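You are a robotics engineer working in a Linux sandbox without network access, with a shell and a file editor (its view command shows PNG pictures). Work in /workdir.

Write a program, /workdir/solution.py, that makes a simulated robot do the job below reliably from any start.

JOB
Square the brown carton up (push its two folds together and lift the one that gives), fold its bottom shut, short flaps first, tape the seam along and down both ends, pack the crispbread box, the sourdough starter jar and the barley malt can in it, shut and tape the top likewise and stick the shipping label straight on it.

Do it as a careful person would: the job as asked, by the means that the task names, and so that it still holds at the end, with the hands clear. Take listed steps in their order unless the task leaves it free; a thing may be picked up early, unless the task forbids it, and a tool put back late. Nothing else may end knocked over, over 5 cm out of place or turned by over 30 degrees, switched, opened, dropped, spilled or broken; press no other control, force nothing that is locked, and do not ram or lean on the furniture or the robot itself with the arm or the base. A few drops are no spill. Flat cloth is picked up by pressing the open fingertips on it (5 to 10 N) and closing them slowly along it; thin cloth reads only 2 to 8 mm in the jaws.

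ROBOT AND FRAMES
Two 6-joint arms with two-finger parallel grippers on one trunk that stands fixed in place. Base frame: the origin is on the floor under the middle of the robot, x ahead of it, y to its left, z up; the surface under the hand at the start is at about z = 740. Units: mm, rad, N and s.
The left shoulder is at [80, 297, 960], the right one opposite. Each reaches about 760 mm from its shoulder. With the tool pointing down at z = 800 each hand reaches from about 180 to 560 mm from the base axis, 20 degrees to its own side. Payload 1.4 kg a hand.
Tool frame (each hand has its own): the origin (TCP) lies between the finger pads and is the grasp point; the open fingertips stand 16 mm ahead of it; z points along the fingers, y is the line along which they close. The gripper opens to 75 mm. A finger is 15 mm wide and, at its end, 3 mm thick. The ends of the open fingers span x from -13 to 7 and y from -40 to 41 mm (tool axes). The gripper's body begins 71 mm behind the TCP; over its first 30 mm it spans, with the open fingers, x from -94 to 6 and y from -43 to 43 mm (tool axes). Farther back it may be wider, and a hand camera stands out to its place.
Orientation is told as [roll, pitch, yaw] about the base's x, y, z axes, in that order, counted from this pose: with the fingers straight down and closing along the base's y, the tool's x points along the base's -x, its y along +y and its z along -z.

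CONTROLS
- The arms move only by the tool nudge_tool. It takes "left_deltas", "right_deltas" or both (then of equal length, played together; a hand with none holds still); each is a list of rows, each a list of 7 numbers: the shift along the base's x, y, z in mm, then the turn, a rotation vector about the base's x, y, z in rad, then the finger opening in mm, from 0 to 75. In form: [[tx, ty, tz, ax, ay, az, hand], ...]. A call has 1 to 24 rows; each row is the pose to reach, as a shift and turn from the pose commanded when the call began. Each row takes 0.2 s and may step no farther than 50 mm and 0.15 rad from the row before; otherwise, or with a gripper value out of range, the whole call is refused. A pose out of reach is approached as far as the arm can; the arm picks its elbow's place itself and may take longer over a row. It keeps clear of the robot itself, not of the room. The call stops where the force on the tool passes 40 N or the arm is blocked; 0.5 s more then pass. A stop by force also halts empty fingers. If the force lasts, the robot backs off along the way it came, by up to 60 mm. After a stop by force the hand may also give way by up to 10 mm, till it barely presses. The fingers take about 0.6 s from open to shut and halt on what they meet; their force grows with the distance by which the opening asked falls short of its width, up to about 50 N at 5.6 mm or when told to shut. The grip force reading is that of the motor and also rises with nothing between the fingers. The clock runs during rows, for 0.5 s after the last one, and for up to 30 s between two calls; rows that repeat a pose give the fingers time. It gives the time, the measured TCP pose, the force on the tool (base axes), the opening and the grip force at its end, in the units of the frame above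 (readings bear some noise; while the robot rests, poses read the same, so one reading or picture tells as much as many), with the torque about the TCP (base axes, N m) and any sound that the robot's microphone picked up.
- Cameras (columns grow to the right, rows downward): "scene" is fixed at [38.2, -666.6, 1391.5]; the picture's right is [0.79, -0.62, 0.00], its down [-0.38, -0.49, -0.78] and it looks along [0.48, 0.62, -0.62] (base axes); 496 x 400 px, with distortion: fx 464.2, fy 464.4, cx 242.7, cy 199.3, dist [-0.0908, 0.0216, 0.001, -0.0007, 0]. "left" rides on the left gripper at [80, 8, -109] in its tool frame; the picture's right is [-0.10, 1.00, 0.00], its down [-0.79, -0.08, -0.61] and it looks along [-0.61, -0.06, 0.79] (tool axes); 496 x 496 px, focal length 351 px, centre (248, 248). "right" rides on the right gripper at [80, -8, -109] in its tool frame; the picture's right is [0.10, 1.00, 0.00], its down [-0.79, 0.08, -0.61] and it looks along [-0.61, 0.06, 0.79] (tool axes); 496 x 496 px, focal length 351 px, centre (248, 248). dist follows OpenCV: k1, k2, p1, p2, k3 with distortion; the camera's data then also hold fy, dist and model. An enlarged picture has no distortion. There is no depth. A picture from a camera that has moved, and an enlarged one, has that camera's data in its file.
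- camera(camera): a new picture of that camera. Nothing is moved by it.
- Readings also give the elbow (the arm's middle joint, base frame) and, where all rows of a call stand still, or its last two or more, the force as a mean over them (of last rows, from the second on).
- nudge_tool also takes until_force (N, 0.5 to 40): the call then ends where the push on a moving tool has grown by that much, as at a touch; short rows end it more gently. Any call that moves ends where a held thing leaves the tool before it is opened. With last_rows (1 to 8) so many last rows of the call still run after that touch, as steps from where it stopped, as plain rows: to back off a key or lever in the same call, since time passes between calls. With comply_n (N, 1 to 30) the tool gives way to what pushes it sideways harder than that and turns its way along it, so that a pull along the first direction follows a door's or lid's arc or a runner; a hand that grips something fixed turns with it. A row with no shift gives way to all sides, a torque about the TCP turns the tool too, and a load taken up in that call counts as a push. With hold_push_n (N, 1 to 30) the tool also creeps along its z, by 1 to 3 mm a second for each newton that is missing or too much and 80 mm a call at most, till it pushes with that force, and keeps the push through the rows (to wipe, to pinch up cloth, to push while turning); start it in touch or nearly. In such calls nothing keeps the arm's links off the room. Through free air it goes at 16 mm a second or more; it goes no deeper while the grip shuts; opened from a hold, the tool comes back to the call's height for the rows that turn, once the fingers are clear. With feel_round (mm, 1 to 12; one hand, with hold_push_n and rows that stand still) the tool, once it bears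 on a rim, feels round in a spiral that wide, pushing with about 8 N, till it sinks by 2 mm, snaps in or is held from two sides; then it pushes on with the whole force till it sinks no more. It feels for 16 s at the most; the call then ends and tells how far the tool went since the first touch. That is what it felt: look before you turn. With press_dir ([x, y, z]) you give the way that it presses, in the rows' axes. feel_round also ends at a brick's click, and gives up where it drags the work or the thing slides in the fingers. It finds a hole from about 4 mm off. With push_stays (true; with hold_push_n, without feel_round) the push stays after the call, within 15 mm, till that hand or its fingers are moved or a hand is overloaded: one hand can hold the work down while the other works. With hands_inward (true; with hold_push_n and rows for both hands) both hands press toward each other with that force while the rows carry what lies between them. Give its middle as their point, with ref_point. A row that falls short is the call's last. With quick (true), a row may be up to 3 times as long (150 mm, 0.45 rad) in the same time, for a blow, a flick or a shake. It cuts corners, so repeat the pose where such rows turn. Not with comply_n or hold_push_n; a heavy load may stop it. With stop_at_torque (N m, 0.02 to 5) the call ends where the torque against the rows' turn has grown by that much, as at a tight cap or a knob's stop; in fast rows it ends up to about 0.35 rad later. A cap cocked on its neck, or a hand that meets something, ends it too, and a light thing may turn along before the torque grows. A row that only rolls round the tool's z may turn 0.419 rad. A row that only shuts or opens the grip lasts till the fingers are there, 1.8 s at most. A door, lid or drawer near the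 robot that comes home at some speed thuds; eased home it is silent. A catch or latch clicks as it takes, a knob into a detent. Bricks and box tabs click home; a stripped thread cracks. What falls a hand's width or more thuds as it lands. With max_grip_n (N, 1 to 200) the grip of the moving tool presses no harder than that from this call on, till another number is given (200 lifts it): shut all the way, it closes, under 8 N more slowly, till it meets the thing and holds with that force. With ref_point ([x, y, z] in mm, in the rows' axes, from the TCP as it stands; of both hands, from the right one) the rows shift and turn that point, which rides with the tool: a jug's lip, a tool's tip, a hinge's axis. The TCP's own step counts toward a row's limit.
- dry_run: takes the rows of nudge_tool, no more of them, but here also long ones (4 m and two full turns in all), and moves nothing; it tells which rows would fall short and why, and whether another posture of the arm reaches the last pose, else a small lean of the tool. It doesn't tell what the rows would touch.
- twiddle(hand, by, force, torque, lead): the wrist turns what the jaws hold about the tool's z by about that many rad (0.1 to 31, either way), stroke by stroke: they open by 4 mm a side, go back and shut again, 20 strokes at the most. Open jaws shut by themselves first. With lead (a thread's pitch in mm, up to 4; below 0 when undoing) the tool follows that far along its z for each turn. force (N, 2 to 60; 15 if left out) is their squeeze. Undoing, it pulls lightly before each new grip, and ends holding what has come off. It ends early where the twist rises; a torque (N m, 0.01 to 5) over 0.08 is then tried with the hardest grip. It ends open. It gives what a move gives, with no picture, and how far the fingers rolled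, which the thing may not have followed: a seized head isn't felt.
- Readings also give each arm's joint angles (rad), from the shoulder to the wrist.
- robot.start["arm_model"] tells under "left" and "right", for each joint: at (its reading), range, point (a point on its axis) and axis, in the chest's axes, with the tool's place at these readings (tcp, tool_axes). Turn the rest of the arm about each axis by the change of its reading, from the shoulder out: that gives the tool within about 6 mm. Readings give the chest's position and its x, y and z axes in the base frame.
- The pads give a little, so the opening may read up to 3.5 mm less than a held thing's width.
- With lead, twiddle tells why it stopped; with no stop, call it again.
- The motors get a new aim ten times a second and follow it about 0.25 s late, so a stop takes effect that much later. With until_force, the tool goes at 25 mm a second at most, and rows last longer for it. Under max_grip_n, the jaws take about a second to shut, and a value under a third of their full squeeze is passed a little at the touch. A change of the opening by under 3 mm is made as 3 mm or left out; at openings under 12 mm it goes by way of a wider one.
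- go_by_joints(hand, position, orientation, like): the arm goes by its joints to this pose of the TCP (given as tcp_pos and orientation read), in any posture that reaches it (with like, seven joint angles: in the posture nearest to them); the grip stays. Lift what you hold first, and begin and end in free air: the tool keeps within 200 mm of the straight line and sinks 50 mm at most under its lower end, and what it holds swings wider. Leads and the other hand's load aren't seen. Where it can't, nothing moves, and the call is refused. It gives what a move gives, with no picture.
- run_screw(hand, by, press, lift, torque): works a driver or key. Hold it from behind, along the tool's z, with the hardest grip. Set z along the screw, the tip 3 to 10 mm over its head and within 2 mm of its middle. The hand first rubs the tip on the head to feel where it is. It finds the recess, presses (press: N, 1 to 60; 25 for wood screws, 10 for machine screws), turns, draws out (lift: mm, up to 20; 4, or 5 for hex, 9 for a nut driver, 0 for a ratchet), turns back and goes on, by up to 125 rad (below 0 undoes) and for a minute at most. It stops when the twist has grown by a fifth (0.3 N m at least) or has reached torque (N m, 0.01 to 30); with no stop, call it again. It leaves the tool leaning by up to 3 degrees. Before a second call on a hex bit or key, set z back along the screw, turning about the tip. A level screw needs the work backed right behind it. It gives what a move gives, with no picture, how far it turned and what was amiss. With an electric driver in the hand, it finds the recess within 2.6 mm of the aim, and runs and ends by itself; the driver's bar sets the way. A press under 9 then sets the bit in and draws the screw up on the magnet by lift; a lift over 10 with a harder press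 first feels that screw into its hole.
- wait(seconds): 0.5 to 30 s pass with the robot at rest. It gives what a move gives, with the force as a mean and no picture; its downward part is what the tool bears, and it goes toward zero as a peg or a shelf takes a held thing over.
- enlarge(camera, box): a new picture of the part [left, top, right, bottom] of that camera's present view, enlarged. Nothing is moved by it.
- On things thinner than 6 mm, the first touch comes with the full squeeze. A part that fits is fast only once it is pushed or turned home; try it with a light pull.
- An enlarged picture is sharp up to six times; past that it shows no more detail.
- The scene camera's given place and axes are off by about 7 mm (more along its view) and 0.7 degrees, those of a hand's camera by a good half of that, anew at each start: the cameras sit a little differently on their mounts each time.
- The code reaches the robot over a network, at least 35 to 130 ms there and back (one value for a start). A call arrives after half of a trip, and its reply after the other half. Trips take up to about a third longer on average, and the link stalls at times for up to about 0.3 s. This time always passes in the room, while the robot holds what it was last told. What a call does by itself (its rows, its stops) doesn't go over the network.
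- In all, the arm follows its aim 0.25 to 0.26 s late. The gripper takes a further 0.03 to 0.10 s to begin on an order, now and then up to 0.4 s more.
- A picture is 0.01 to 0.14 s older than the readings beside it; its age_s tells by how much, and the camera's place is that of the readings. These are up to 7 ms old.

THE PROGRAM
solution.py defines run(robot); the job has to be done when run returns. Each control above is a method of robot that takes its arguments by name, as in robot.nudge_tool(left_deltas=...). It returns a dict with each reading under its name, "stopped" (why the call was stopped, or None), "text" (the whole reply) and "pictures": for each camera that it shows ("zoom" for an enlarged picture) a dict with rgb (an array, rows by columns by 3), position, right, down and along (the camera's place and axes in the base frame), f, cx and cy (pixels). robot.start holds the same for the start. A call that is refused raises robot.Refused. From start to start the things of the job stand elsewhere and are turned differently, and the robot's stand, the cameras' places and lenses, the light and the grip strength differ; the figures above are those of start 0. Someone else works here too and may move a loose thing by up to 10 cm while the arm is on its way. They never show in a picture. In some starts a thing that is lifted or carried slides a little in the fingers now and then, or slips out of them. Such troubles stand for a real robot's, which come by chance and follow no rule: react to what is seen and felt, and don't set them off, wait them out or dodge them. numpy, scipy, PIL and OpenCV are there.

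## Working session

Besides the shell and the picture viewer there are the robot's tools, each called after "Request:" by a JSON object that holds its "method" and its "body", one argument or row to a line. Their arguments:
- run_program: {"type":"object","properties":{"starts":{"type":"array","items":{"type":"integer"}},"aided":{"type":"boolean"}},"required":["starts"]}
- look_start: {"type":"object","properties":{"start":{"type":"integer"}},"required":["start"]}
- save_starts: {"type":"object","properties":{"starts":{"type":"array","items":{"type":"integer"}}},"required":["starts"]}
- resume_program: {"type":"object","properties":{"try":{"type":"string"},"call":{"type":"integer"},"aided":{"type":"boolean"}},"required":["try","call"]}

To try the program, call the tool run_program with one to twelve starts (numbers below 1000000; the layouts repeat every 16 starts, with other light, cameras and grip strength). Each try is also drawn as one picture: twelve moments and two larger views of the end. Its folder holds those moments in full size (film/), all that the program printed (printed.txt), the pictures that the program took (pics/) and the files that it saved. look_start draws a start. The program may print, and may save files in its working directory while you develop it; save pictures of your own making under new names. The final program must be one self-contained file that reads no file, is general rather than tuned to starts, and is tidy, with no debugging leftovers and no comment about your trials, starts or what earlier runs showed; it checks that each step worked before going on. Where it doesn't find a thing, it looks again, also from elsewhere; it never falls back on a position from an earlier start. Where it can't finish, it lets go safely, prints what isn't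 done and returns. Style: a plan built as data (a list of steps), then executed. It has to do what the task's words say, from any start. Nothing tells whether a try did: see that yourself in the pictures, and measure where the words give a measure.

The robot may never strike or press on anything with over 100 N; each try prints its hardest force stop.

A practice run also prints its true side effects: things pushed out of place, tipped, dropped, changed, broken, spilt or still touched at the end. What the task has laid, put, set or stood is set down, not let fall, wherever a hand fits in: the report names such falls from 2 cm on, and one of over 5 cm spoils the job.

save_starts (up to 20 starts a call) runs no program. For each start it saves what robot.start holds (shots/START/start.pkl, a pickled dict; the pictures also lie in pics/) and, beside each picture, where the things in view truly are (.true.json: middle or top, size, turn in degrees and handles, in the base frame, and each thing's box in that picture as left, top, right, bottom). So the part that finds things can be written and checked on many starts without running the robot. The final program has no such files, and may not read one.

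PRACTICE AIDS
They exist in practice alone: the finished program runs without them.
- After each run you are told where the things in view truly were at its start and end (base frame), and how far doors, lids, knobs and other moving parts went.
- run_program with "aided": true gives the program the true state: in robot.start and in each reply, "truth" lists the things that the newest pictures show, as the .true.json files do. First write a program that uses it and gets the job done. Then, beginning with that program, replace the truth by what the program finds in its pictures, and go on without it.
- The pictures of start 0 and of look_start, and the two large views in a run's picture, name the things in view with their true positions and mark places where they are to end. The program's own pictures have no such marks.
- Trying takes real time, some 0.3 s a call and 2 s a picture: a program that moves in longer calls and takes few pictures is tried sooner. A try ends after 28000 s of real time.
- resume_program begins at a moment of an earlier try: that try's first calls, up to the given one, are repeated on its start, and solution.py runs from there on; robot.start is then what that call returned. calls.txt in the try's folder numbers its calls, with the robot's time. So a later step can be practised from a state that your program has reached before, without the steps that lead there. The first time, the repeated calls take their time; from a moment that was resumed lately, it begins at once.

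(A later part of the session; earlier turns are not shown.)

```bash
cd /workdir && cat src/10_geometry.py src/20_arms.py
```

```text
"""Square a carton up, tape its bottom, pack it, tape its top and label it."""
import itertools
import math
import re

import cv2
import numpy as np
from scipy.spatial.transform import Rotation

# ---------------------------------------------------------------- geometry (mm; degrees unless said otherwise)

X, Y, Z = np.eye(3)
DOWN = np.diag([-1.0, 1.0, -1.0])
HANDS = ('left', 'right')
SIDE = {'left': 1.0, 'right': -1.0}
OTHER = {'left': 'right', 'right': 'left'}
TABLE = 740.0
CORNERS = np.array(list(itertools.product((-1.0, 1.0), repeat=3)))


def vec(*values):
    return np.array(values, float)


def norm(v):
    return float(np.linalg.norm(v))


def unit(v):
    return np.asarray(v, float) / norm(v)


def sin(angle):
    return math.sin(math.radians(angle))


def cos(angle):
    return math.cos(math.radians(angle))


def wrap(angle, period=360.0):
    return (angle + period / 2) % period - period / 2


def heading(angle):
    return vec(cos(angle), sin(angle), 0.0)


def bearing(v):
    return math.degrees(math.atan2(v[1], v[0]))


def level(p, z):
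    return vec(p[0], p[1], z)


def skew(v):
    return np.array([[0.0, -v[2], v[1]], [v[2], 0.0, -v[0]], [-v[1], v[0], 0.0]])


def spin(axis, radians):
    """Rotation matrices about a unit axis, for one angle or an array of them."""
    k = skew(axis)
    radians = np.asarray(radians, float)[..., None, None]
    return np.eye(3) + np.sin(radians) * k + (1 - np.cos(radians)) * (k @ k)


def turn(axis, angle):
    return spin(axis, math.radians(angle))


def rotvec(matrix):
    return Rotation.from_matrix(matrix).as_rotvec()


def from_rotvec(v):
    return spin(unit(v), norm(v)) if norm(v) > 1e-12 else np.eye(3)


class Pose:
    """A place p and axes R (as columns) in some frame."""

    def __init__(self, p=(0, 0, 0), R=None):
        self.p = np.array(p, float)
        self.R = np.eye(3) if R is None else np.array(R, float)

    def __mul__(self, other):
        return Pose(self.p + self.R @ other.p, self.R @ other.R)

    def __call__(self, points):
        return np.asarray(points, float) @ self.R.T + self.p

    @property
    def yaw(self):
        return bearing(self.R[:, 0])

    def inv(self):
        return Pose(-self.R.T @ self.p, self.R.T)

    def shifted(self, shift):
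        return Pose(self.p + shift, self.R)

    def turned(self, axis, angle, about=None):
        q = turn(axis, angle)
        about = self.p if about is None else about
        return Pose(about + q @ (self.p - about), q @ self.R)

    def toward(self, other, share):
        return Pose(self.p + share * (other.p - self.p), from_rotvec(share * rotvec(other.R @ self.R.T)) @ self.R)

    def gap_to(self, other):
        """Distance in mm and turn in rad."""
        return norm(other.p - self.p), norm(rotvec(other.R @ self.R.T))


def lying(x, y, z, yaw):
    return Pose((x, y, z), turn(Z, yaw))


def box_corners(low, high):
    return (vec(*low) + high) / 2 + CORNERS * (vec(*high) - low) / 2


def drum_corners(centre, radius, low, high):
    rim = [vec(*centre, 0) + radius * heading(a) for a in range(0, 360, 15)]
    return np.array([p + z * Z for z in (low, high) for p in rim])


# ---------------------------------------------------------------- the arms' build (joint angles in rad)

JOINT_RANGE = np.array([[-2.583, 3.019], [-1.536, 2.059], [0.035, 3.054],
                        [-1.536, 1.536], [0.035, 3.107], [-2.059, 2.059]])
UPPER_ARM, FOREARM, WRIST, HAND = vec(0, 0, 264), vec(245, 0, 60), vec(0, 0, -74), vec(44, 0, 166.3)
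FOOT = {hand: vec(60, 300 * SIDE[hand], 960) for hand in HANDS}
TIP = vec(-3, 0, 16)


def arm_chain(hand, q):
    """Joint places, joint axes, and the tool's place and axes, for one set of joint angles or an array of them."""
    s = SIDE[hand]
    plane = spin(Z, -s * q[..., 0])
    upper = plane @ spin(Y, q[..., 1])
    fore = upper @ spin(Y, q[..., 2] - math.pi / 2)
    link = fore @ spin(Y, q[..., 3] - math.pi / 2)
    swung = link @ spin(X, s * (q[..., 4] - math.pi / 2))
    tool = swung @ spin(Z, s * q[..., 5]) @ DOWN
    base = FOOT[hand] + 0 * plane[..., 0]
    shoulder = base + 20 * plane[..., 0]
    elbow = shoulder + upper @ UPPER_ARM
    wrist = elbow + fore @ FOREARM
    centre = wrist + link @ WRIST
    places = np.stack([base, shoulder, elbow, wrist, centre, centre], -2)
    axes = np.stack([-s * plane[..., 2]] + 3 * [plane[..., 1]] + [s * link[..., 0], s * swung[..., 2]], -2)
    return places, axes, centre + tool @ HAND, tool


def tool_at(hand, q):
    return Pose(*arm_chain(hand, q)[2:])


def jacobian(hand, q, point=None):
    """How a point that rides on the tool shifts (mm) and turns with each joint."""
    places, axes, tcp, _ = arm_chain(hand, q)
    return np.vstack([np.cross(axes, (tcp if point is None else point) - places).T, axes.T])


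def joint_torques(hand, q, force, at):
    """Torques (N m) with which the joints give a force at a point of the tool."""
    return jacobian(hand, q, tool_at(hand, q)(at))[:3].T @ force / 1000


def own_weight(hand, q):
    """Torques (N m) with which the joints bear the arm."""
    places, axes, tcp, tool = arm_chain(hand, q)
    masses = ((1.47, (places[1] + places[2]) / 2, 2), (0.98, (places[2] + places[3]) / 2, 3), (0.47, places[3], 3),
              (0.40, places[4], 4), (0.87, tcp + tool @ vec(-39, 0, -101), 6))
    return sum(9.81e-3 * mass * np.cross(axes, place - places)[:, 2] * (np.arange(6) < joints)
               for mass, place, joints in masses)


def joints_for(hand, pose):
    """Joint angles (elbow up) for a tool pose, and the least room to a joint's end (below 0: out of reach)."""
    s = SIDE[hand]
    centre = pose.p - pose.R @ HAND - FOOT[hand]
    swing = math.atan2(centre[1], centre[0])
    local = spin(Z, -swing) @ pose.R
    sideways = math.asin(np.clip(local[1, 2], -1, 1))
    pitch = math.atan2(-local[0, 2], -local[2, 2])
    rest = (spin(Y, pitch) @ spin(X, sideways)).T @ local @ DOWN
    out = math.hypot(centre[0], centre[1]) - 20 - WRIST[2] * math.sin(pitch)
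    up = centre[2] - WRIST[2] * math.cos(pitch)
    upper, fore = norm(UPPER_ARM), norm(FOREARM)
    cosine = (out ** 2 + up ** 2 - upper ** 2 - fore ** 2) / (2 * upper * fore)
    bend = math.acos(np.clip(cosine, -1, 1))
    shoulder = math.atan2(out, up) - math.atan2(fore * math.sin(bend), upper + fore * math.cos(bend))
    elbow = bend + math.atan2(FOREARM[2], FOREARM[0])
    q = vec(-s * swing, shoulder, elbow, wrap(pitch + math.pi - shoulder - elbow, 2 * math.pi),
            math.pi / 2 + s * sideways, s * math.atan2(rest[1, 0], rest[0, 0]))
    room = min(np.min(q - JOINT_RANGE[:, 0]), np.min(JOINT_RANGE[:, 1] - q), bend - 0.15)
    return q, (room if cosine < 1 else 0.85 - cosine)


def down(yaw=0.0, lean=0.0, side=0.0):
    """Tool axes: the fingers swing from straight down by `lean` toward the heading `yaw` and by `side` to its left."""
    return turn(Z, yaw) @ turn(Y, -lean) @ turn(X, side) @ DOWN


def tool_axes(along, back):
    """Tool axes with z along the fingers and x (the camera's side) as near to `back` as can be."""
    z = unit(along)
    x = unit(back - z * np.dot(back, z))
    return np.column_stack([x, np.cross(z, x), z])


def placed(point, R, local=TIP):
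    """The tool pose with axes R that puts a point of the tool, by default the fingertips, at a place."""
    return Pose(point - R @ local, R)


def hand_balls(hand, gap):
    """Balls (x, y, z, radius in tool axes) that cover the fingers, the gripper and its camera."""
    s = SIDE[hand]
    finger = ((-3, 12, 5, 2), (-8, -5, 10, 3), (-14, -25, 15, 6), (-10, -50, 16, 10), (-42, -52, 18, 10),
              (-68, -62, 12, 8))
    balls = [(x, k * min(gap / 2 + out, 47 - r), z, r) for k in (1, -1) for x, z, r, out in finger]
    balls += [(x, y, -87, 19) for x in (-77, -44, -11) for y in (-26, 0, 26)]
    balls += [(-44, 0, z, 33) for z in (-120, -145, -166)]
    return np.array(balls + [(85, 8 * s, -120, 19), (55, 6 * s, -130, 9), (25, 3 * s, -138, 9)], float)


def arm_balls(hand, q, on_tool):
    """Middles and radii of balls that cover the arm and what rides on its tool."""
    places, axes, tcp, tool = arm_chain(hand, q)
    middles = [tcp[..., None, :] + on_tool[:, :3] @ np.swapaxes(tool, -1, -2)]
    radii = [on_tool[:, 3]]
    for first, shares, radius in ((1, np.linspace(0.3, 1, 5), 48), (2, np.linspace(0.14, 1, 7), 42), (3, vec(0.5), 40)):
        start, end = places[..., first, None, :], places[..., first + 1, None, :]
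        middles.append(start + shares[:, None] * (end - start))
        radii.append(np.full(len(shares), radius))
    middles.append(places[..., 4, None, :] + SIDE[hand] * vec(40, 68)[:, None] * axes[..., 4, None, :])
    return np.concatenate(middles, -2), np.concatenate(radii + [vec(33, 33)])


# ---------------------------------------------------------------- moving the arms

STIFFNESS = vec(80, 80, 80, 10, 10, 10)
FRICTION = vec(5.5, 18.5, 17, 29, 22, 22) / 1000
FLEX = vec(0, 0.8, 0.6, 5, 9, 9) / 1000
PLAY = vec(3, 0.8, 0.6, 2.1, 3, 2.5) / 1000
NO_FORCE = np.zeros(3)
# Unknown errors. For each arm: six joint zeros, its foot's shift and turn, its camera's shift and turn.
ERROR_SLOT = {'left': slice(0, 18), 'right': slice(18, 36), 'scene': slice(36, 42)}
ERROR_SIZE = np.r_[2 * [0.015, 0.015, 0.015, 0.05, 0.035, 0.04, 2, 2, 2, 0.004, 0.004, 0.001,
                        3, 3, 3, 0.006, 0.006, 0.006], 5, 5, 5, 0.008, 0.008, 0.008]


def first_errors():
    """The errors to start from and their covariance; the joint zeros cancel at the middle of the work space."""
    errors, mixing = np.zeros(len(ERROR_SIZE)), np.eye(len(ERROR_SIZE))
    for hand in HANDS:
        at = ERROR_SLOT[hand].start
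        errors[at + 8], errors[at + 10] = -3.0, -0.015
        middle = joints_for(hand, Pose((375, 250 * SIDE[hand], 900), DOWN))[0]
        mixing[at + 6:at + 9, at:at + 6] = -jacobian(hand, middle)[:3]
    return errors, mixing @ np.diag(ERROR_SIZE ** 2) @ mixing.T


def displaced(pose, error):
    return Pose(pose.p + error[:3], from_rotvec(error[3:]) @ pose.R)


def footing(hand, errors):
    """How the whole arm is displaced."""
    return displaced(Pose(FOOT[hand]), errors[ERROR_SLOT[hand]][6:12]) * Pose(-FOOT[hand])


def true_tool(hand, q, errors):
    return footing(hand, errors) * tool_at(hand, q + errors[ERROR_SLOT[hand]][:6])


class Trouble(Exception):
    """A step has not worked."""


class Way:
    """A pose that a hand passes, with its finger gap there and the force that it gives at the tool point `at`."""

    def __init__(self, pose, gap=None, force=NO_FORCE, at=TIP, pace=35.0, rest=0):
        self.pose, self.gap, self.force, self.at, self.pace, self.rest = pose, gap, force, at, pace, rest


class Load:
    """What a hand carries: its weight, its middle of mass and balls that cover it, in tool axes."""

    def __init__(self, weight=0.0, middle=NO_FORCE, balls=()):
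        self.weight, self.middle, self.balls = weight, middle, np.reshape(balls, (-1, 4))


class Arms:
    """Moves both hands to true poses, allowing for the joints' errors, friction and give."""

    def __init__(self, robot):
        self.robot = robot
        self.reply = robot.start
        self.errors, self.doubt = first_errors()
        self.load = {hand: Load() for hand in HANDS}
        self.gap = {hand: float(np.clip(self.reply[hand + '_finger_gap'], 0, 75)) for hand in HANDS}
        self.sent, self.goal, self.drag = {}, {}, {}
        self.adrift = set()
        self.heard = ''
        for hand in HANDS:
            self.take_stock(hand)

    def take_stock(self, hand):
        """The hand is commanded to where it is."""
        self.sent[hand] = self.reading(hand)
        self.drag[hand] = np.zeros(6)
        self.goal[hand] = Way(self.sent[hand])
        self.goal[hand] = Way(self.pose(hand))

    def call(self, control, **arguments):
        reply = getattr(self.robot, control)(**arguments)
        if 'left_tcp_pos' in reply:
            self.reply = reply
        if control not in ('camera', 'enlarge'):
            self.heard += ' '.join(re.findall(r'heard: (.*)', reply['text'])) + ' '
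        return reply

    def reading(self, hand):
        angles = Rotation.from_euler('xyz', self.reply[hand + '_orientation'])
        return Pose(self.reply[hand + '_tcp_pos'], angles.as_matrix() @ DOWN)

    def opening(self, hand):
        return self.reply[hand + '_finger_gap']

    def force(self, hand):
        return np.array(self.reply[hand + '_wrist_force'], float)

    def effort(self, hand, q, way):
        """Joint torques for the load and the push."""
        load = self.load[hand]
        return joint_torques(hand, q, load.weight * Z, load.middle) + joint_torques(hand, q, way.force, way.at)

    def bent_joints(self, hand):
        """The joint angles as read, with the links' bend but without the zeros' errors."""
        q = joints_for(hand, self.reading(hand))[0]
        return q - FLEX * (own_weight(hand, q) + self.effort(hand, q, self.goal[hand])) - PLAY * self.drag[hand]

    def pose(self, hand):
        return true_tool(hand, self.bent_joints(hand), self.errors)

    def joints(self, hand, pose):
        return joints_for(hand, footing(hand, self.errors).inv() * pose)

    def tip(self, hand):
        return self.pose(hand)(TIP)

    def aim(self, hand):
        return self.goal[hand].pose

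    def on_tool(self, hand, gap=None):
        gap = max(self.gap[hand], self.opening(hand)) if gap is None else gap
        return np.vstack([hand_balls(hand, gap), self.load[hand].balls])

    def command_for(self, hand, q, way, drag):
        effort = self.effort(hand, q, way)
        q = (q - self.errors[ERROR_SLOT[hand]][:6] + FLEX * (own_weight(hand, q) + effort)
             + effort / STIFFNESS + drag * (FRICTION + PLAY))
        return np.clip(q, JOINT_RANGE[:, 0] + 0.01, JOINT_RANGE[:, 1] - 0.01)

    def spread(self, stages):
        """Cuts stages (each a dict of hand: Way) into short steps."""
        last, gaps, steps = dict(self.goal), dict(self.gap), []
        for stage in stages:
            count = 1
            for hand, way in stage.items():
                shift, angle = last[hand].pose.gap_to(way.pose)
                count = max(count, math.ceil(max(shift / way.pace, angle / min(0.13, 0.04 + way.pace / 400)) - 0.01))
                gaps[hand] = gaps[hand] if way.gap is None else way.gap
            for i in range(count + max(way.rest for way in stage.values())):
                share = min(1.0, (i + 1) / count)
                steps.append({hand: Way(last[hand].pose.toward(way.pose, share), gaps[hand],
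                                        last[hand].force + share * (way.force - last[hand].force), way.at)
                              for hand, way in stage.items()})
            last.update(stage)
        return steps

    def rows_for(self, steps):
        """For each row and each hand that it moves: the pose to command, the Way and the joints' drag."""
        sent, drag, rows = dict(self.sent), dict(self.drag), []
        joints = {hand: self.joints(hand, self.aim(hand))[0] for hand in HANDS}
        for number, step in enumerate(steps):
            wanted, count = {}, 1
            for hand, way in step.items():
                q, room = self.joints(hand, way.pose)
                if room < -0.2:
                    raise Trouble(f'the {hand} hand cannot reach {way.pose.p.round()}')
                drag[hand] = np.clip(drag[hand] + (q - joints[hand]) / 0.002, -1, 1)
                joints[hand] = q
                wanted[hand] = tool_at(hand, self.command_for(hand, q, way, drag[hand]))
                shift, angle = sent[hand].gap_to(wanted[hand])
                count = max(count, math.ceil(max(shift / 49, angle / 0.147)))
            rows += [(number, {hand: (sent[hand].toward(wanted[hand], (i + 1) / count), step[hand], drag[hand])
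                               for hand in step}) for i in range(count)]
            sent.update(wanted)
        return rows

    def run(self, *stages, letting_go=False, **options):
        """Takes the hands through the stages. With letting_go it goes on when something leaves the fingers."""
        steps = self.spread(stages)
        while steps:
            rows = self.rows_for(steps)
            while len(rows) > 24:
                rows = [row for row in rows if row[0] < rows[24][0]] or rows[:24]
            deltas, ends = {}, {}
            for hand in HANDS:
                if any(hand in row for _, row in rows):
                    entry, lines = (self.sent[hand], Way(self.aim(hand), self.gap[hand]), self.drag[hand]), []
                    for _, row in rows:
                        entry = row.get(hand, entry)
                        lines.append([*map(float, entry[0].p - self.sent[hand].p),
                                      *map(float, rotvec(entry[0].R @ self.sent[hand].R.T)), float(entry[1].gap)])
                    deltas[hand + '_deltas'], ends[hand] = lines, entry
            reply = self.call('nudge_tool', **deltas, **options)
            self.adrift.update(hand for hand in ends if f'{hand} hand out of reach' in reply['text'])
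            if not reply['stopped']:
                for hand, (sent, way, drag) in ends.items():
                    self.sent[hand], self.goal[hand], self.drag[hand], self.gap[hand] = sent, way, drag, way.gap
                steps = steps[rows[-1][0] + 1:]
                continue
            reached = min(len(rows), int((re.findall(r'row (\d+)', reply['stopped']) or [1])[0]))
            for hand in ends:
                self.gap[hand] = deltas[hand + '_deltas'][reached - 1][6]
                self.take_stock(hand)
            if not (letting_go and 'left the tool' in reply['stopped']):
                self.adrift.update(ends)
                raise Trouble(reply['stopped'].split(';')[0])
            steps = steps[rows[reached - 1][0] + 1:]

    def grip(self, hand, gap, **options):
        way = self.goal[hand]
        self.run({hand: Way(way.pose, gap, way.force, way.at, rest=2)}, letting_go=True, **options)

    def settle(self, *hands):
        pass

    def regain(self):
        """In free air: makes sure again of the commanded pose after rows that fell short."""
        for hand in sorted(self.adrift):
            self.take_stock(hand)
            pose = self.sent[hand]
            try:
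                self.call('go_by_joints', hand=hand, position=list(map(float, pose.p)),
                          orientation=list(map(float, Rotation.from_matrix(pose.R @ DOWN).as_euler('xyz'))),
                          like=list(map(float, self.reply[hand + '_joint angles'])))
            except self.robot.Refused:
                continue
            self.adrift.discard(hand)


# ---------------------------------------------------------------- free ways through the room

BODY = (Pose((30, 0, 800)), vec(100, 370, 105)), (Pose((60, 300, 950)), vec(55, 55, 60)), \
    (Pose((60, -300, 950)), vec(55, 55, 60))
HOME = {hand: Pose((235, 325 * SIDE[hand], 965), down(-12 * SIDE[hand], 3)) for hand in HANDS}


def block(pose, low, high):
    """A box as its middle's pose and its half sizes."""
    return pose * Pose((vec(*low) + high) / 2), (vec(*high) - low) / 2


def off_block(middles, radii, pose, half):
    out = np.abs(pose.inv()(middles)) - half
    return (np.linalg.norm(np.maximum(out, 0), axis=-1) + np.minimum(out.max(-1), 0) - radii).min(-1)


def off_balls(middles, radii, others, other_radii):
    apart = np.linalg.norm(middles[..., :, None, :] - others[..., None, :, :], axis=-1)
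    return (apart - radii[:, None] - other_radii).min((-1, -2))


def joint_line(stations):
    """Joint angles in small steps through the stations."""
    line = [stations[0]]
    for start, end in zip(stations, stations[1:]):
        count = max(1, math.ceil(np.max(np.abs(end - start) / vec(0.07, 0.07, 0.07, 0.1, 0.1, 0.12))))
        line += [start + (end - start) * (i + 1) / count for i in range(count)]
    return np.array(line)


class Router:
    """Finds ways for the hands that keep clear of the blocks, the robot's body and each other."""

    MARGIN = 22.0
    ARM_MARGIN = 18.0

    def __init__(self, arms, blocks):
        self.arms, self.blocks = arms, blocks

    def clearance(self, hand, q, other=None, gap=None):
        """Free distance (mm) at joint angles q; `other` are the other arm's."""
        on_tool = self.arms.on_tool(hand, gap)
        middles, radii = arm_balls(hand, q, on_tool)
        n = len(on_tool)
        free = [off_block(middles, radii, *b) for b in self.blocks]
        free += [off_block(middles[..., :n, :], radii[:n], *b) for b in BODY]
        free.append(off_balls(middles[..., :n, :], radii[:n], middles[..., n:n + 7, :], radii[n:n + 7]))
        if other is not None:
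            others = arm_balls(OTHER[hand], other, self.arms.on_tool(OTHER[hand]))
            free.append(off_balls(middles, radii, *others) - self.ARM_MARGIN)
        return np.min(free, 0)

    def shortfall(self, hand, line, other):
        """By how much a line comes nearer to things than the margin, or than its own ends do."""
        free = self.clearance(hand, line, other)
        tips = arm_chain(hand, line)[2]
        wanted = np.full(len(line), self.MARGIN)
        for end in (0, -1):
            wanted = np.minimum(wanted, free[end] - 2 + 0.2 * np.linalg.norm(tips - tips[end], axis=1))
        return float(np.max(wanted - free))

    def line(self, hand, start, end, other=None):
        def raised(q, height):
            pose = tool_at(hand, q)
            for shift in (height * Z, height * Z - 0.3 * height * pose.R[:, 2], -height * pose.R[:, 2]):
                lifted, room = joints_for(hand, pose.shifted(shift))
                if room > 0.03:
                    return lifted
            return np.clip(q - vec(0, height / 400, 0, 0, 0, 0), *JOINT_RANGE.T)

        firsts = [[]] + [[raised(start, height)] for height in (50, 110, 180)]
        lasts = [[]] + [[raised(end, height)] for height in (50, 110, 180)]
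        dice = np.random.default_rng(0)
        middles = [[], [joints_for(hand, HOME[hand])[0]]]
        middles += [[np.clip((start + end) / 2 - vec(0, 0.2, 0, 0, 0, 0) + dice.normal(0, 0.35, 6),
                             JOINT_RANGE[:, 0] + 0.1, JOINT_RANGE[:, 1] - 0.1)] for _ in range(25)]
        lines = sorted((joint_line([start] + a + b + c + [end]) for a in firsts for b in middles for c in lasts),
                       key=len)
        best = None
        for line in lines:
            short = self.shortfall(hand, line, other)
            if best is None or short < best[0]:
                best = short, line
            if short <= 0:
                break
        return best

    def stages(self, targets, pace):
        """Stages that bring the hands to their target poses: together if that is safe, else in turn."""
        starts = {hand: joints_for(hand, self.arms.aim(hand))[0] for hand in HANDS}
        ends = {hand: joints_for(hand, pose)[0] for hand, pose in targets.items()}
        for hand, pose in targets.items():
            if joints_for(hand, pose)[1] < -0.1:
                raise Trouble(f'the {hand} hand cannot reach {pose.p.round()}')
        plans = []
        if len(targets) == 2:
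            lines = {hand: self.line(hand, starts[hand], ends[hand])[1] for hand in HANDS}
            shares = np.linspace(0, 1, max(len(line) for line in lines.values()))
            lines = {hand: np.column_stack([np.interp(shares, np.linspace(0, 1, len(line)), q) for q in line.T])
                     for hand, line in lines.items()}
            plans.append((max(self.shortfall(hand, lines[hand], lines[OTHER[hand]]) for hand in HANDS),
                          [{hand: lines[hand][i] for hand in HANDS} for i in range(1, len(shares))]))
        for order in itertools.permutations(targets):
            if not plans or min(short for short, _ in plans) > 0:
                now, worst, plan = dict(starts), -math.inf, []
                for hand in order:
                    short, line = self.line(hand, starts[hand], ends[hand], now[OTHER[hand]])
                    now[hand], worst, plan = ends[hand], max(worst, short), plan + [{hand: q} for q in line[1:]]
                plans.append((worst, plan))
        short, plan = min(plans, key=lambda p: p[0])
        if short > self.MARGIN:
            raise Trouble('there is no free way for the hands')
        return [{hand: Way(tool_at(hand, q), pace=pace) for hand, q in step.items()} for step in plan]
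```

```bash
cd /workdir && cat src/30_vision.py src/40_things.py
```

```text
# ---------------------------------------------------------------- pictures

FINGER = np.vstack([box_corners((-12, -2, 15), (7, 6, 19)), box_corners((-30, -2, -56), (8, 25, -50)),
                    box_corners((-82, -2, -71), (8, 30, -66))])


def ramp(values, none, full):
    return np.clip((values - none) / (full - none), 0, 1)


def sample(image, uv, outside=0.0):
    """Values of a picture at places (..., 2)."""
    flat = (uv.reshape(-1, 2) - 0.5).astype(np.float32)
    flat = np.pad(flat, ((0, 256 - len(flat) % 256), (0, 0))).reshape(-1, 256, 2)
    values = cv2.remap(image, flat, None, cv2.INTER_LINEAR, borderValue=outside)
    return values.reshape(-1, *image.shape[2:])[:uv.size // 2].reshape(uv.shape[:-1] + image.shape[2:])


class View:
    """A picture, with the state of the arms when it was taken."""

    def __init__(self, arms, camera, picture, whites):
        self.camera = camera
        self.rgb = cv2.GaussianBlur(np.asarray(picture['rgb'], np.float32), (0, 0), 0.7) + 4
        self.size = vec(*self.rgb.shape[1::-1])
        self.focal, self.centre = picture['f'], vec(picture['cx'], picture['cy'])
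        left, _, right = np.linalg.svd(np.column_stack([picture[k] for k in ('right', 'down', 'along')]))
        self.told = Pose(picture['position'], left @ right)
        self.joints = {hand: arms.bent_joints(hand) for hand in HANDS}
        self.gaps = {hand: arms.opening(hand) for hand in HANDS}
        self.shake = np.zeros(6) + 1e-6
        if camera in HANDS:
            self.told = arms.reading(camera).inv() * self.told
            self.shake = vec(0.7, 0.7, 0.7, 0.002, 0.002, 0.002) * (1 + norm(arms.goal[camera].force) / 3)
        self.whites, self.maps, self.brightness = whites, {}, None
        self.add_white(self.eye(arms.errors))

    def add_white(self, eye):
        """The table's colour, where enough of it shows, goes to this camera's list."""
        spots = np.array([(x, y, TABLE) for x in range(330, 640, 8) for y in range(-420, 420, 8)])
        colours = sample(self.rgb, self.pixels(eye, spots)[0], math.nan)
        colours = colours[np.isfinite(colours[:, 0]) & (colours[:, 1] > 70)]
        if len(colours) > 150:
            blue = colours[:, 2]
            white = np.median(colours[(blue >= np.percentile(blue, 65)) & (blue <= np.percentile(blue, 90))], 0)
            if white[0] < 1.55 * white[2]:
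                self.whites.setdefault(self.camera, []).append(white)
                self.brightness = white[1]

    def eye(self, errors):
        """The camera's true pose."""
        own = errors[ERROR_SLOT[self.camera]]
        if self.camera == 'scene':
            return displaced(self.told, own)
        return true_tool(self.camera, self.joints[self.camera], errors) * displaced(self.told, own[12:])

    def eye_by_errors(self, errors):
        """How the camera shifts and turns with each unknown error."""
        change = np.zeros((6, len(errors)))
        if self.camera == 'scene':
            change[:, ERROR_SLOT['scene']] = np.eye(6)
        else:
            q = self.joints[self.camera] + errors[ERROR_SLOT[self.camera]][:6]
            place, by_foot = footing(self.camera, errors).inv()(self.eye(errors).p), np.eye(6)
            by_foot[:3, 3:] = -skew(place - FOOT[self.camera])
            change[:, ERROR_SLOT[self.camera]] = np.hstack(
                [jacobian(self.camera, q, place), by_foot, np.kron(np.eye(2), tool_at(self.camera, q).R)])
        return change

    def pixels(self, eye, points):
        seen = eye.inv()(points)
        return self.centre + self.focal * seen[..., :2] / np.maximum(seen[..., 2:], 1.0), seen[..., 2]

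    def colour(self, kind):
        """For each pixel, how much it looks like that kind of surface (0 to 1)."""
        if not self.maps:
            white = np.median(self.whites.get(self.camera, [vec(205, 192, 174)]), 0)
            white = white * (self.brightness or white[1]) / white[1]
            red, green, blue = np.moveaxis(np.log(self.rgb / white).astype(np.float32), 2, 0)
            u, v, light = red - green, green - blue, np.exp(green)
            warm, off = (0.48 * u + 0.875 * v) / 0.33, np.abs(0.875 * u - 0.48 * v)
            plain = ramp(np.hypot(u, v), 0.24, 0.14)
            self.maps = {
                'card': ramp(warm, 0.15, 0.9) * ramp(off, 0.25, 0.15) * ramp(light, 0.08, 0.16),
                'orange': ramp(warm, 0.7, 1.9) * ramp(off, 0.4, 0.25),
                'red': ramp(u - 0.5 * v, 0.12, 0.65),
                'green': ramp(-u, 0.06, 0.33) * ramp(v, -0.08, 0.0),
                'blue': ramp(-v - 0.3 * u, 0.12, 0.4),
                'dark': plain * ramp(light, 0.7, 0.45),
                'pale': ramp(light, 0.45, 0.85) * ramp(np.hypot(u, v), 0.26, 0.12),
                'light': light}
        return self.maps[kind]

    def hidden(self, errors, depth):
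        """1 where the robot may stand in front of something at that depth."""
        eye, mask = self.eye(errors), np.zeros(self.rgb.shape[:2], np.float32)
        for hand in HANDS:
            if hand == self.camera:
                mask[int(0.73 * len(mask)):] = 1
                for side in (1, -1):
                    finger = (FINGER + self.gaps[hand] / 2 * Y) * (1, side, 1)
                    uv = self.pixels(eye, true_tool(hand, self.joints[hand], errors)(finger))[0]
                    cv2.fillConvexPoly(mask, cv2.convexHull(uv.astype(np.int32)), 1.0)
            else:
                q = self.joints[hand] + errors[ERROR_SLOT[hand]][:6]
                middles, radii = arm_balls(hand, q, hand_balls(hand, self.gaps[hand]))
                for uv, far, radius in zip(*self.pixels(eye, footing(hand, errors)(middles)), radii):
                    if radius < far < depth + 100:
                        cv2.circle(mask, tuple(int(k) for k in uv), int(self.focal * (radius + 3) / far), 1.0, -1)
        return mask


class Outline:
    """Spots along the outline of convex parts in a view: each lies on the edge between two corners.

    A 'blank' part only hides the outline of others; a 'pale' one is drawn on top of them.
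    """

    def __init__(self, view, eye, parts, spacing):
        corners = np.vstack([corners for _, corners in parts])
        uv, depth = view.pixels(eye, corners)
        cover = np.zeros(view.rgb.shape[:2], np.float32)
        spots, first = [np.zeros((0, 6))], 0
        for number, (_, own) in enumerate(parts):
            index, first = np.arange(first, first + len(own)), first + len(own)
            if depth[index].min() < 20:
                continue
            ring = index[cv2.convexHull(uv[index].astype(np.float32), returnPoints=False)[:, 0]]
            cv2.fillConvexPoly(cover, np.round(16 * (uv[ring] - 0.5)).astype(np.int32), 1.0, shift=4)
            sides = uv[np.roll(ring, -1)] - uv[ring]
            lengths = np.linalg.norm(sides, axis=1) + 1e-9
            along = np.arange(spacing / 2, lengths.sum(), spacing)
            side = np.searchsorted(np.cumsum(lengths), along)
            share = 1 - (np.cumsum(lengths)[side] - along) / lengths[side]
            outward = sides[side, ::-1] * (1, -1) / lengths[side, None]
            spots.append(np.column_stack([ring[side], np.roll(ring, -1)[side], share, outward, 0 * side + number]))
        spots = np.vstack(spots)
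        start, end, share = spots[:, 0].astype(int), spots[:, 1].astype(int), spots[:, 2]
        self.uv = uv[start] + share[:, None] * (uv[end] - uv[start])
        kinds = np.array([kind for kind, _ in parts])[spots[:, 5].astype(int)]
        covered = np.maximum(*(sample(cover, self.uv + k * spots[:, 3:5]) for k in (2.0, 4.0)))
        keep = ((covered < 0.3) | (kinds == 'pale')) & (kinds != 'blank')
        share = share * depth[start] / (share * depth[start] + (1 - share) * depth[end])
        self.start, self.end, self.share, self.uv = start[keep], end[keep], share[keep, None], self.uv[keep]
        self.outward, self.kinds, self.depth = spots[keep, 3:5], kinds[keep], float(np.mean(depth))

    def points(self, corners):
        return corners[self.start] + self.share * (corners[self.end] - corners[self.start])

    def measure(self, view, hidden, reach):
        """Where the colour ends along each spot's normal: the pixel, whether it was found, whether it could be."""
        width = max(6, int(reach))
        offsets = np.arange(-2 * math.ceil(reach) - width, 2 * math.ceil(reach) + width + 1) / 2
        places = self.uv[:, None] + offsets[:, None] * self.outward[:, None]
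        profile = np.zeros(places.shape[:2])
        for kind in set(self.kinds):
            profile[self.kinds == kind] = sample(view.colour(kind), places[self.kinds == kind])
        sums = [np.cumsum(values, 1) for values in (profile, sample(hidden, places, 1.0))]
        inner, outer = sums[0][:, width:-width] - sums[0][:, :-2 * width], sums[0][:, 2 * width:] - sums[0][:, width:-width]
        blind = sums[1][:, 2 * width:] - sums[1][:, :-2 * width] > 0.5
        middles = offsets[width:-width] + 0.25
        step = (inner - outer) / width
        best = np.argmax(np.where(blind, -1, step) - 0.15 * np.abs(middles) / reach, 1)
        rows, at = np.arange(len(best)), np.clip(best, 1, len(middles) - 2)
        before, here, after = (step[rows, at + k] for k in (-1, 0, 1))
        found = (here > 0.4) & ~blind[rows, at] & (at == best)
        fine = np.clip(0.25 * (after - before) / np.maximum(2 * here - before - after, 1e-3), -0.5, 0.5)
        return self.uv + (middles[at] + fine)[:, None] * self.outward, found, ~blind[:, len(middles) // 2] | found


class Eyes:
    """Finds things by their outlines, and learns the arms' and cameras' errors while it does."""

    def __init__(self, arms):
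        self.arms = arms
        self.scene = {k: v for k, v in arms.robot.start['pictures']['scene'].items() if k != 'rgb'}
        self.frame = arms.robot.start['pictures']['scene']['rgb'].shape[1::-1]
        self.whites = {}

    def hand_view(self, hand):
        return View(self.arms, hand, self.arms.call('camera', camera=hand)['pictures'][hand], self.whites)

    def scene_view(self, point, width):
        """The scene camera's view of a patch that wide round a point."""
        seen = [np.dot(point - vec(*self.scene['position']), self.scene[k]) for k in ('right', 'down', 'along')]
        size = np.minimum(self.scene['f'] * width / seen[2], self.frame)
        middle = vec(self.scene['cx'], self.scene['cy']) + self.scene['f'] * vec(*seen[:2]) / seen[2]
        corner = np.clip(middle - size / 2, 0, self.frame - size)
        reply = self.arms.call('enlarge', camera='scene', box=[int(k) for k in (*corner, *(corner + size))])
        return View(self.arms, 'scene', reply['pictures']['zoom'], self.whites)

    def patches(self, thing, views, taken):
        """The thing moved to the places where most of its colour shows, outside the taken blocks."""
        kind, corners = thing.parts()[0]
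        grid = np.array([[(x, y, corners[:, 2].mean()) for y in range(-620, 621, 10)] for x in range(220, 860, 10)])
        shade = np.nan_to_num(self.shade(views, grid, kind))
        for other in taken:
            shade *= off_block(grid[..., None, :], 0, *other) > 10
        shade = cv2.GaussianBlur(shade, (0, 0), min(6.0, thing.girth / 120))
        for _ in range(3):
            place = grid[np.unravel_index(np.argmax(shade), shade.shape)]
            shade[np.linalg.norm(grid - place, axis=-1) < 90] = 0
            yield thing.moved(Pose(level(place, thing.pose.p[2]), thing.pose.R))

    def search(self, thing, views, span, turns, step):
        """The thing shifted over the table and turned to where its outline fits best."""
        ticks = np.arange(-span, span + 1, step)
        shifts = np.array([(x, y, 0.0) for x in ticks for y in ticks])
        scores = np.zeros((len(turns), len(shifts)))
        for view in views:
            eye, soft = view.eye(self.arms.errors), {}
            depth = float(view.pixels(eye, thing.pose.p)[1])
            if depth < 60:
                continue
            width = max(2.0, 0.8 * step * view.focal / depth)
            shown = 1 - view.hidden(self.arms.errors, depth)
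            for row, angle in zip(scores, turns):
                parts = thing.moved(thing.pose.turned(Z, angle)).parts()
                outline = Outline(view, eye, parts, max(width, thing.girth / 70 * view.focal / depth))
                uv = view.pixels(eye, shifts[:, None] + outline.points(np.vstack([c for _, c in parts])))[0]
                for kind in set(outline.kinds):
                    if kind not in soft:
                        soft[kind] = cv2.GaussianBlur((view.colour(kind) - 0.5) * shown, (0, 0), width / 2)
                    own = outline.kinds == kind
                    inner, outer = (sample(soft[kind], uv[:, own] + k * width * outline.outward[own]) for k in (-1, 1))
                    row += np.minimum(inner, -outer).clip(-0.15, None).sum(1) / len(own)
        angle, shift = np.unravel_index(np.argmax(scores), scores.shape)
        return thing.moved(thing.pose.turned(Z, turns[angle]).shifted(shifts[shift]))

    def fit(self, thing, views, reaches=(12, 8, 5, 3, 2), learn=True):
        """The thing as it fits the views best, or None where too little of its outline is borne out."""
        own, known = len(thing.spread), len(self.arms.errors)
        x = np.zeros(own + known + 6 * len(views))
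        prior = np.diag(np.concatenate([thing.spread, np.ones(known)] + [view.shake for view in views]) ** -2.0)
        prior[own:own + known, own:own + known] = np.linalg.inv(self.arms.doubt)
        hidden = {}

        def corners_at(values):
            return np.vstack([corners for _, corners in thing.varied(values).parts()])

        for reach in reaches:
            errors, corners = self.arms.errors + x[own:own + known], corners_at(x[:own])
            parts = thing.varied(x[:own]).parts()
            by_own = np.stack([(corners_at(x[:own] + 0.01 * e) - corners) / 0.01 for e in np.eye(own)], -1)
            sights, could = [], 0
            for number, view in enumerate(views):
                slot = slice(own + known + 6 * number, own + known + 6 * number + 6)
                eye = view.eye(errors)
                eye = Pose(eye.p + x[slot][:3], from_rotvec(x[slot][3:]) @ eye.R)
                outline = Outline(view, eye, parts, 5.0)
                if not len(outline.uv) or outline.depth < 60:
                    continue
                if number not in hidden:
                    hidden[number] = view.hidden(errors, outline.depth)
                scale = view.focal / outline.depth
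                pixels, found, visible = outline.measure(view, hidden[number], max(2.0, reach * scale))
                points = outline.points(corners)
                uv, depth = view.pixels(eye, points)
                slant = np.sum((uv - view.centre) * outline.outward, 1) / view.focal
                pull = np.column_stack([outline.outward, -slant]) @ eye.R.T * (view.focal / depth[:, None])
                by_eye = np.hstack([-pull, np.cross(pull, points - eye.p)])
                rows = np.zeros((len(uv), len(x)))
                moves = by_own[outline.start] + outline.share[..., None] * (by_own[outline.end] - by_own[outline.start])
                rows[:, :own] = np.einsum('nk,nkp->np', pull, moves)
                rows[:, own:own + known], rows[:, slot] = by_eye @ view.eye_by_errors(errors), by_eye
                noise = max(0.7, 0.6 * scale, reach * scale / 4)
                sights.append(np.column_stack([rows, np.sum((pixels - uv) * outline.outward, 1)])[found] / noise)
                could += visible.sum()
            sights = np.vstack(sights + [np.zeros((0, len(x) + 1))])
            rows, misses, change = sights[:, :-1], sights[:, -1], np.zeros(len(x))
            for softness in (9, 4, 2, 1.5, 1.5):
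                weights = 0.15 / (1 + (misses - rows @ change) ** 2 / softness)
                knowledge = prior + rows.T @ (weights[:, None] * rows)
                change = np.linalg.solve(knowledge, rows.T @ (weights * misses) - prior @ x)
            x += change
        borne_out = np.sum(np.abs(misses - rows @ change) < 2.5)
        doubt = np.linalg.inv(knowledge)
        fitted = thing.varied(x[:own])
        fitted.match, fitted.doubt = borne_out / max(could, 1), np.sqrt(np.diag(doubt)[:own])
        if borne_out < 20 or fitted.match < thing.least_match:
            return None
        if learn:
            self.arms.errors = self.arms.errors + x[own:own + known]
            self.arms.doubt = doubt[own:own + known, own:own + known] + np.diag((0.01 * ERROR_SIZE) ** 2)
        return fitted

    def shade(self, views, points, kind):
        """How much each point looks like that kind of surface, as a mean over the views that show it."""
        total, count = np.zeros(points.shape[:-1]), np.zeros(points.shape[:-1])
        for view in views:
            eye = view.eye(self.arms.errors)
            uv, depth = view.pixels(eye, points)
            shown = (depth > 60) & (sample(view.hidden(self.arms.errors, depth.mean()), uv, 1.0) < 0.5)
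            total, count = total + shown * sample(view.colour(kind), uv), count + shown
        return np.where(count > 0, total / np.maximum(count, 1), math.nan)


# ---------------------------------------------------------------- the things

class Thing:
    """A rigid thing on the table: coloured convex parts and the box that bounds it, in its own axes."""

    least_match = 0.45

    def __init__(self, name, shapes, low, high, period, balls=(), weight=0.0, squeeze=20):
        self.name, self.shapes, self.low, self.high = name, shapes, vec(*low), vec(*high)
        self.period, self.round_one = period, period == 0
        self.balls, self.weight, self.squeeze = np.array(balls, float), weight, squeeze
        self.girth = 2 * float(np.sum(self.high[:2] - self.low[:2]))
        self.spread = vec(30, 30, 0.01 if self.round_one else 15)
        self.pose = Pose((0, 0, TABLE - self.low[2]))

    def moved(self, pose):
        twin = object.__new__(type(self))
        twin.__dict__.update(self.__dict__, pose=pose)
        return twin

    def varied(self, values):
        return self.moved(self.pose.turned(Z, values[2]).shifted(vec(values[0], values[1], 0)))

    def parts(self):
        return [(kind, self.pose(corners)) for kind, corners in self.shapes]

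    def block(self):
        return block(self.pose, self.low, self.high)

    def blocks(self):
        return [self.block()]

    def footprint(self):
        """Points round the box that bounds it, just above the table."""
        pose, half = self.block()
        corners = pose(CORNERS * half)
        return np.array([level(a + share * (b - a), TABLE + 5) for a, b in itertools.combinations(corners, 2)
                         for share in (0, 0.25, 0.5, 0.75, 1)])


JAR = Thing('sourdough starter jar', [('green', drum_corners((0, 0), 27, 24, 36))],
            (-27, -27, -36), (27, 27, 36), 0, [(0, 0, z, 29) for z in (-12, 14)], 1.5)
CAN = Thing('barley malt can', [('red', drum_corners((0, 0), 26, -33, 33)), ('blank', drum_corners((0, 0), 28, 33, 41))],
            (-26, -26, -35), (26, 26, 35), 0, [(0, 0, z, 28) for z in (-12, 14)], 1.5)
CRISPBREAD = Thing('crispbread box', [('blue', box_corners((-55, -24, -33), (55, 24, 33)))],
                   (-55, -24, -33), (55, 24, 33), 180, [(x, 0, z, 28) for x in (-33, 0, 33) for z in (-11, 13)], 1.0)
GOODS = (CRISPBREAD, JAR, CAN)

# The tape gun's axes: x toward its nose, y toward its blade, z up as it lies.
HANDLE_Y, ROLLER = -18.3, vec(140, -47, 0)
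GUN = Thing('tape gun', [('red', box_corners((-153, HANDLE_Y - 10, -16), (-27, HANDLE_Y + 10, 16))),
                         ('orange', drum_corners((36, 10), 52.5, -24, 24))], (-153, -62, -29), (153, 63, 29), 360,
            [(x, HANDLE_Y, 0, 19) for x in range(-137, -20, 28)] + [(36, 10, 0, 57), (95, -25, 0, 30), (132, -40, 0, 27)],
            4.4, 200)

# The feeder's x points from the label's free end to its far end; the label's middle is its origin.
FEEDER = Thing('label feeder', [('dark', box_corners((-22, -59, -75), (84, 59, -1))),
                                ('pale', box_corners((-26, -38, -0.1), (57, 38, 0))),
                                ('blank', box_corners((-60, -42, -3), (-22, 42, 1)))], (-57, -60, -75), (85, 60, 1), 360)

LONG, WIDE, CARD, FLAP = 220.0, 150.0, 3.5, 75.0
LONG_WALL, SHORT_WALL = 50.6, 47.0
BOTTOM, TOP = 0, 1


class Carton(Thing):
    """Axes: x along the long walls, y from the bottom to the top. Walls 0 and 2 are long, 1 and 3 short.

    `fold` is the angle between the walls, `flaps[end, wall]` how far each flap is folded in.
    """

    def __init__(self):
        self.name, self.girth, self.period, self.round_one = 'carton', 1100.0, 360, False
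        self.pose, self.fold, self.flaps = Pose(), 2.0, np.zeros((2, 4))
        self.loose, self.spread = [], vec(30, 30, 10, 0.01)

    def posed(self, pose=None, fold=None):
        """The carton so placed, resting on the table."""
        twin = self.moved(self.pose if pose is None else pose)
        twin.fold, twin.flaps = self.fold if fold is None else fold, self.flaps.copy()
        twin.pose = twin.pose.shifted((TABLE - twin.pose(twin.slabs())[..., 2].min()) * Z)
        return twin

    def doubting(self, fold=0.01, flaps=(), by=15.0):
        """The carton with its fold and these flaps to be measured too."""
        twin = self.moved(self.pose)
        twin.loose, twin.spread = list(flaps), vec(30, 30, 10, fold, *[by] * len(flaps))
        return twin

    def varied(self, values):
        twin = self.posed(super().varied(values).pose, self.fold + values[3])
        for flap, change in zip(self.loose, values[4:]):
            twin.flaps[flap] += change
        return twin

    def creases(self):
        slope = WIDE / 2 * vec(cos(self.fold), 0, sin(self.fold))
        return np.array([a * LONG / 2 * X + b * slope for a, b in ((-1, -1), (1, -1), (1, 1), (-1, 1))])

    def slabs(self):
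        """Corners of the four walls, each followed by its bottom flap and its top flap."""
        creases, slabs, shares = self.creases(), [], (CORNERS + 1) / 2
        for wall in range(4):
            start, span = creases[wall], creases[(wall + 1) % 4] - creases[wall]
            along, half = unit(span), SHORT_WALL if wall % 2 else LONG_WALL
            out = vec(along[2], 0, -along[0])
            slabs.append(start - half * Y + shares @ [span, 2 * half * Y, CARD * out])
            for end, up in ((BOTTOM, -Y), (TOP, Y)):
                c, s = cos(self.flaps[end, wall]), sin(self.flaps[end, wall])
                slabs.append(start + 3 * along + half * up
                             + shares @ [span - 6 * along, FLAP * (c * up - s * out), CARD * (c * out + s * up)])
        return np.array(slabs)

    def parts(self):
        return [('card', corners) for corners in self.pose(self.slabs())]

    def block(self):
        corners = self.slabs().reshape(-1, 3)
        return block(self.pose, corners.min(0), corners.max(0))

    def blocks(self):
        """One block for each wall and flap."""
        parts = []
        for corners in self.pose(self.slabs()):
            sides = corners[[4, 2, 1]] - corners[0]
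            sizes = np.linalg.norm(sides, axis=1)
            parts.append((Pose(corners.mean(0), sides.T / sizes), sizes / 2))
        return parts
```

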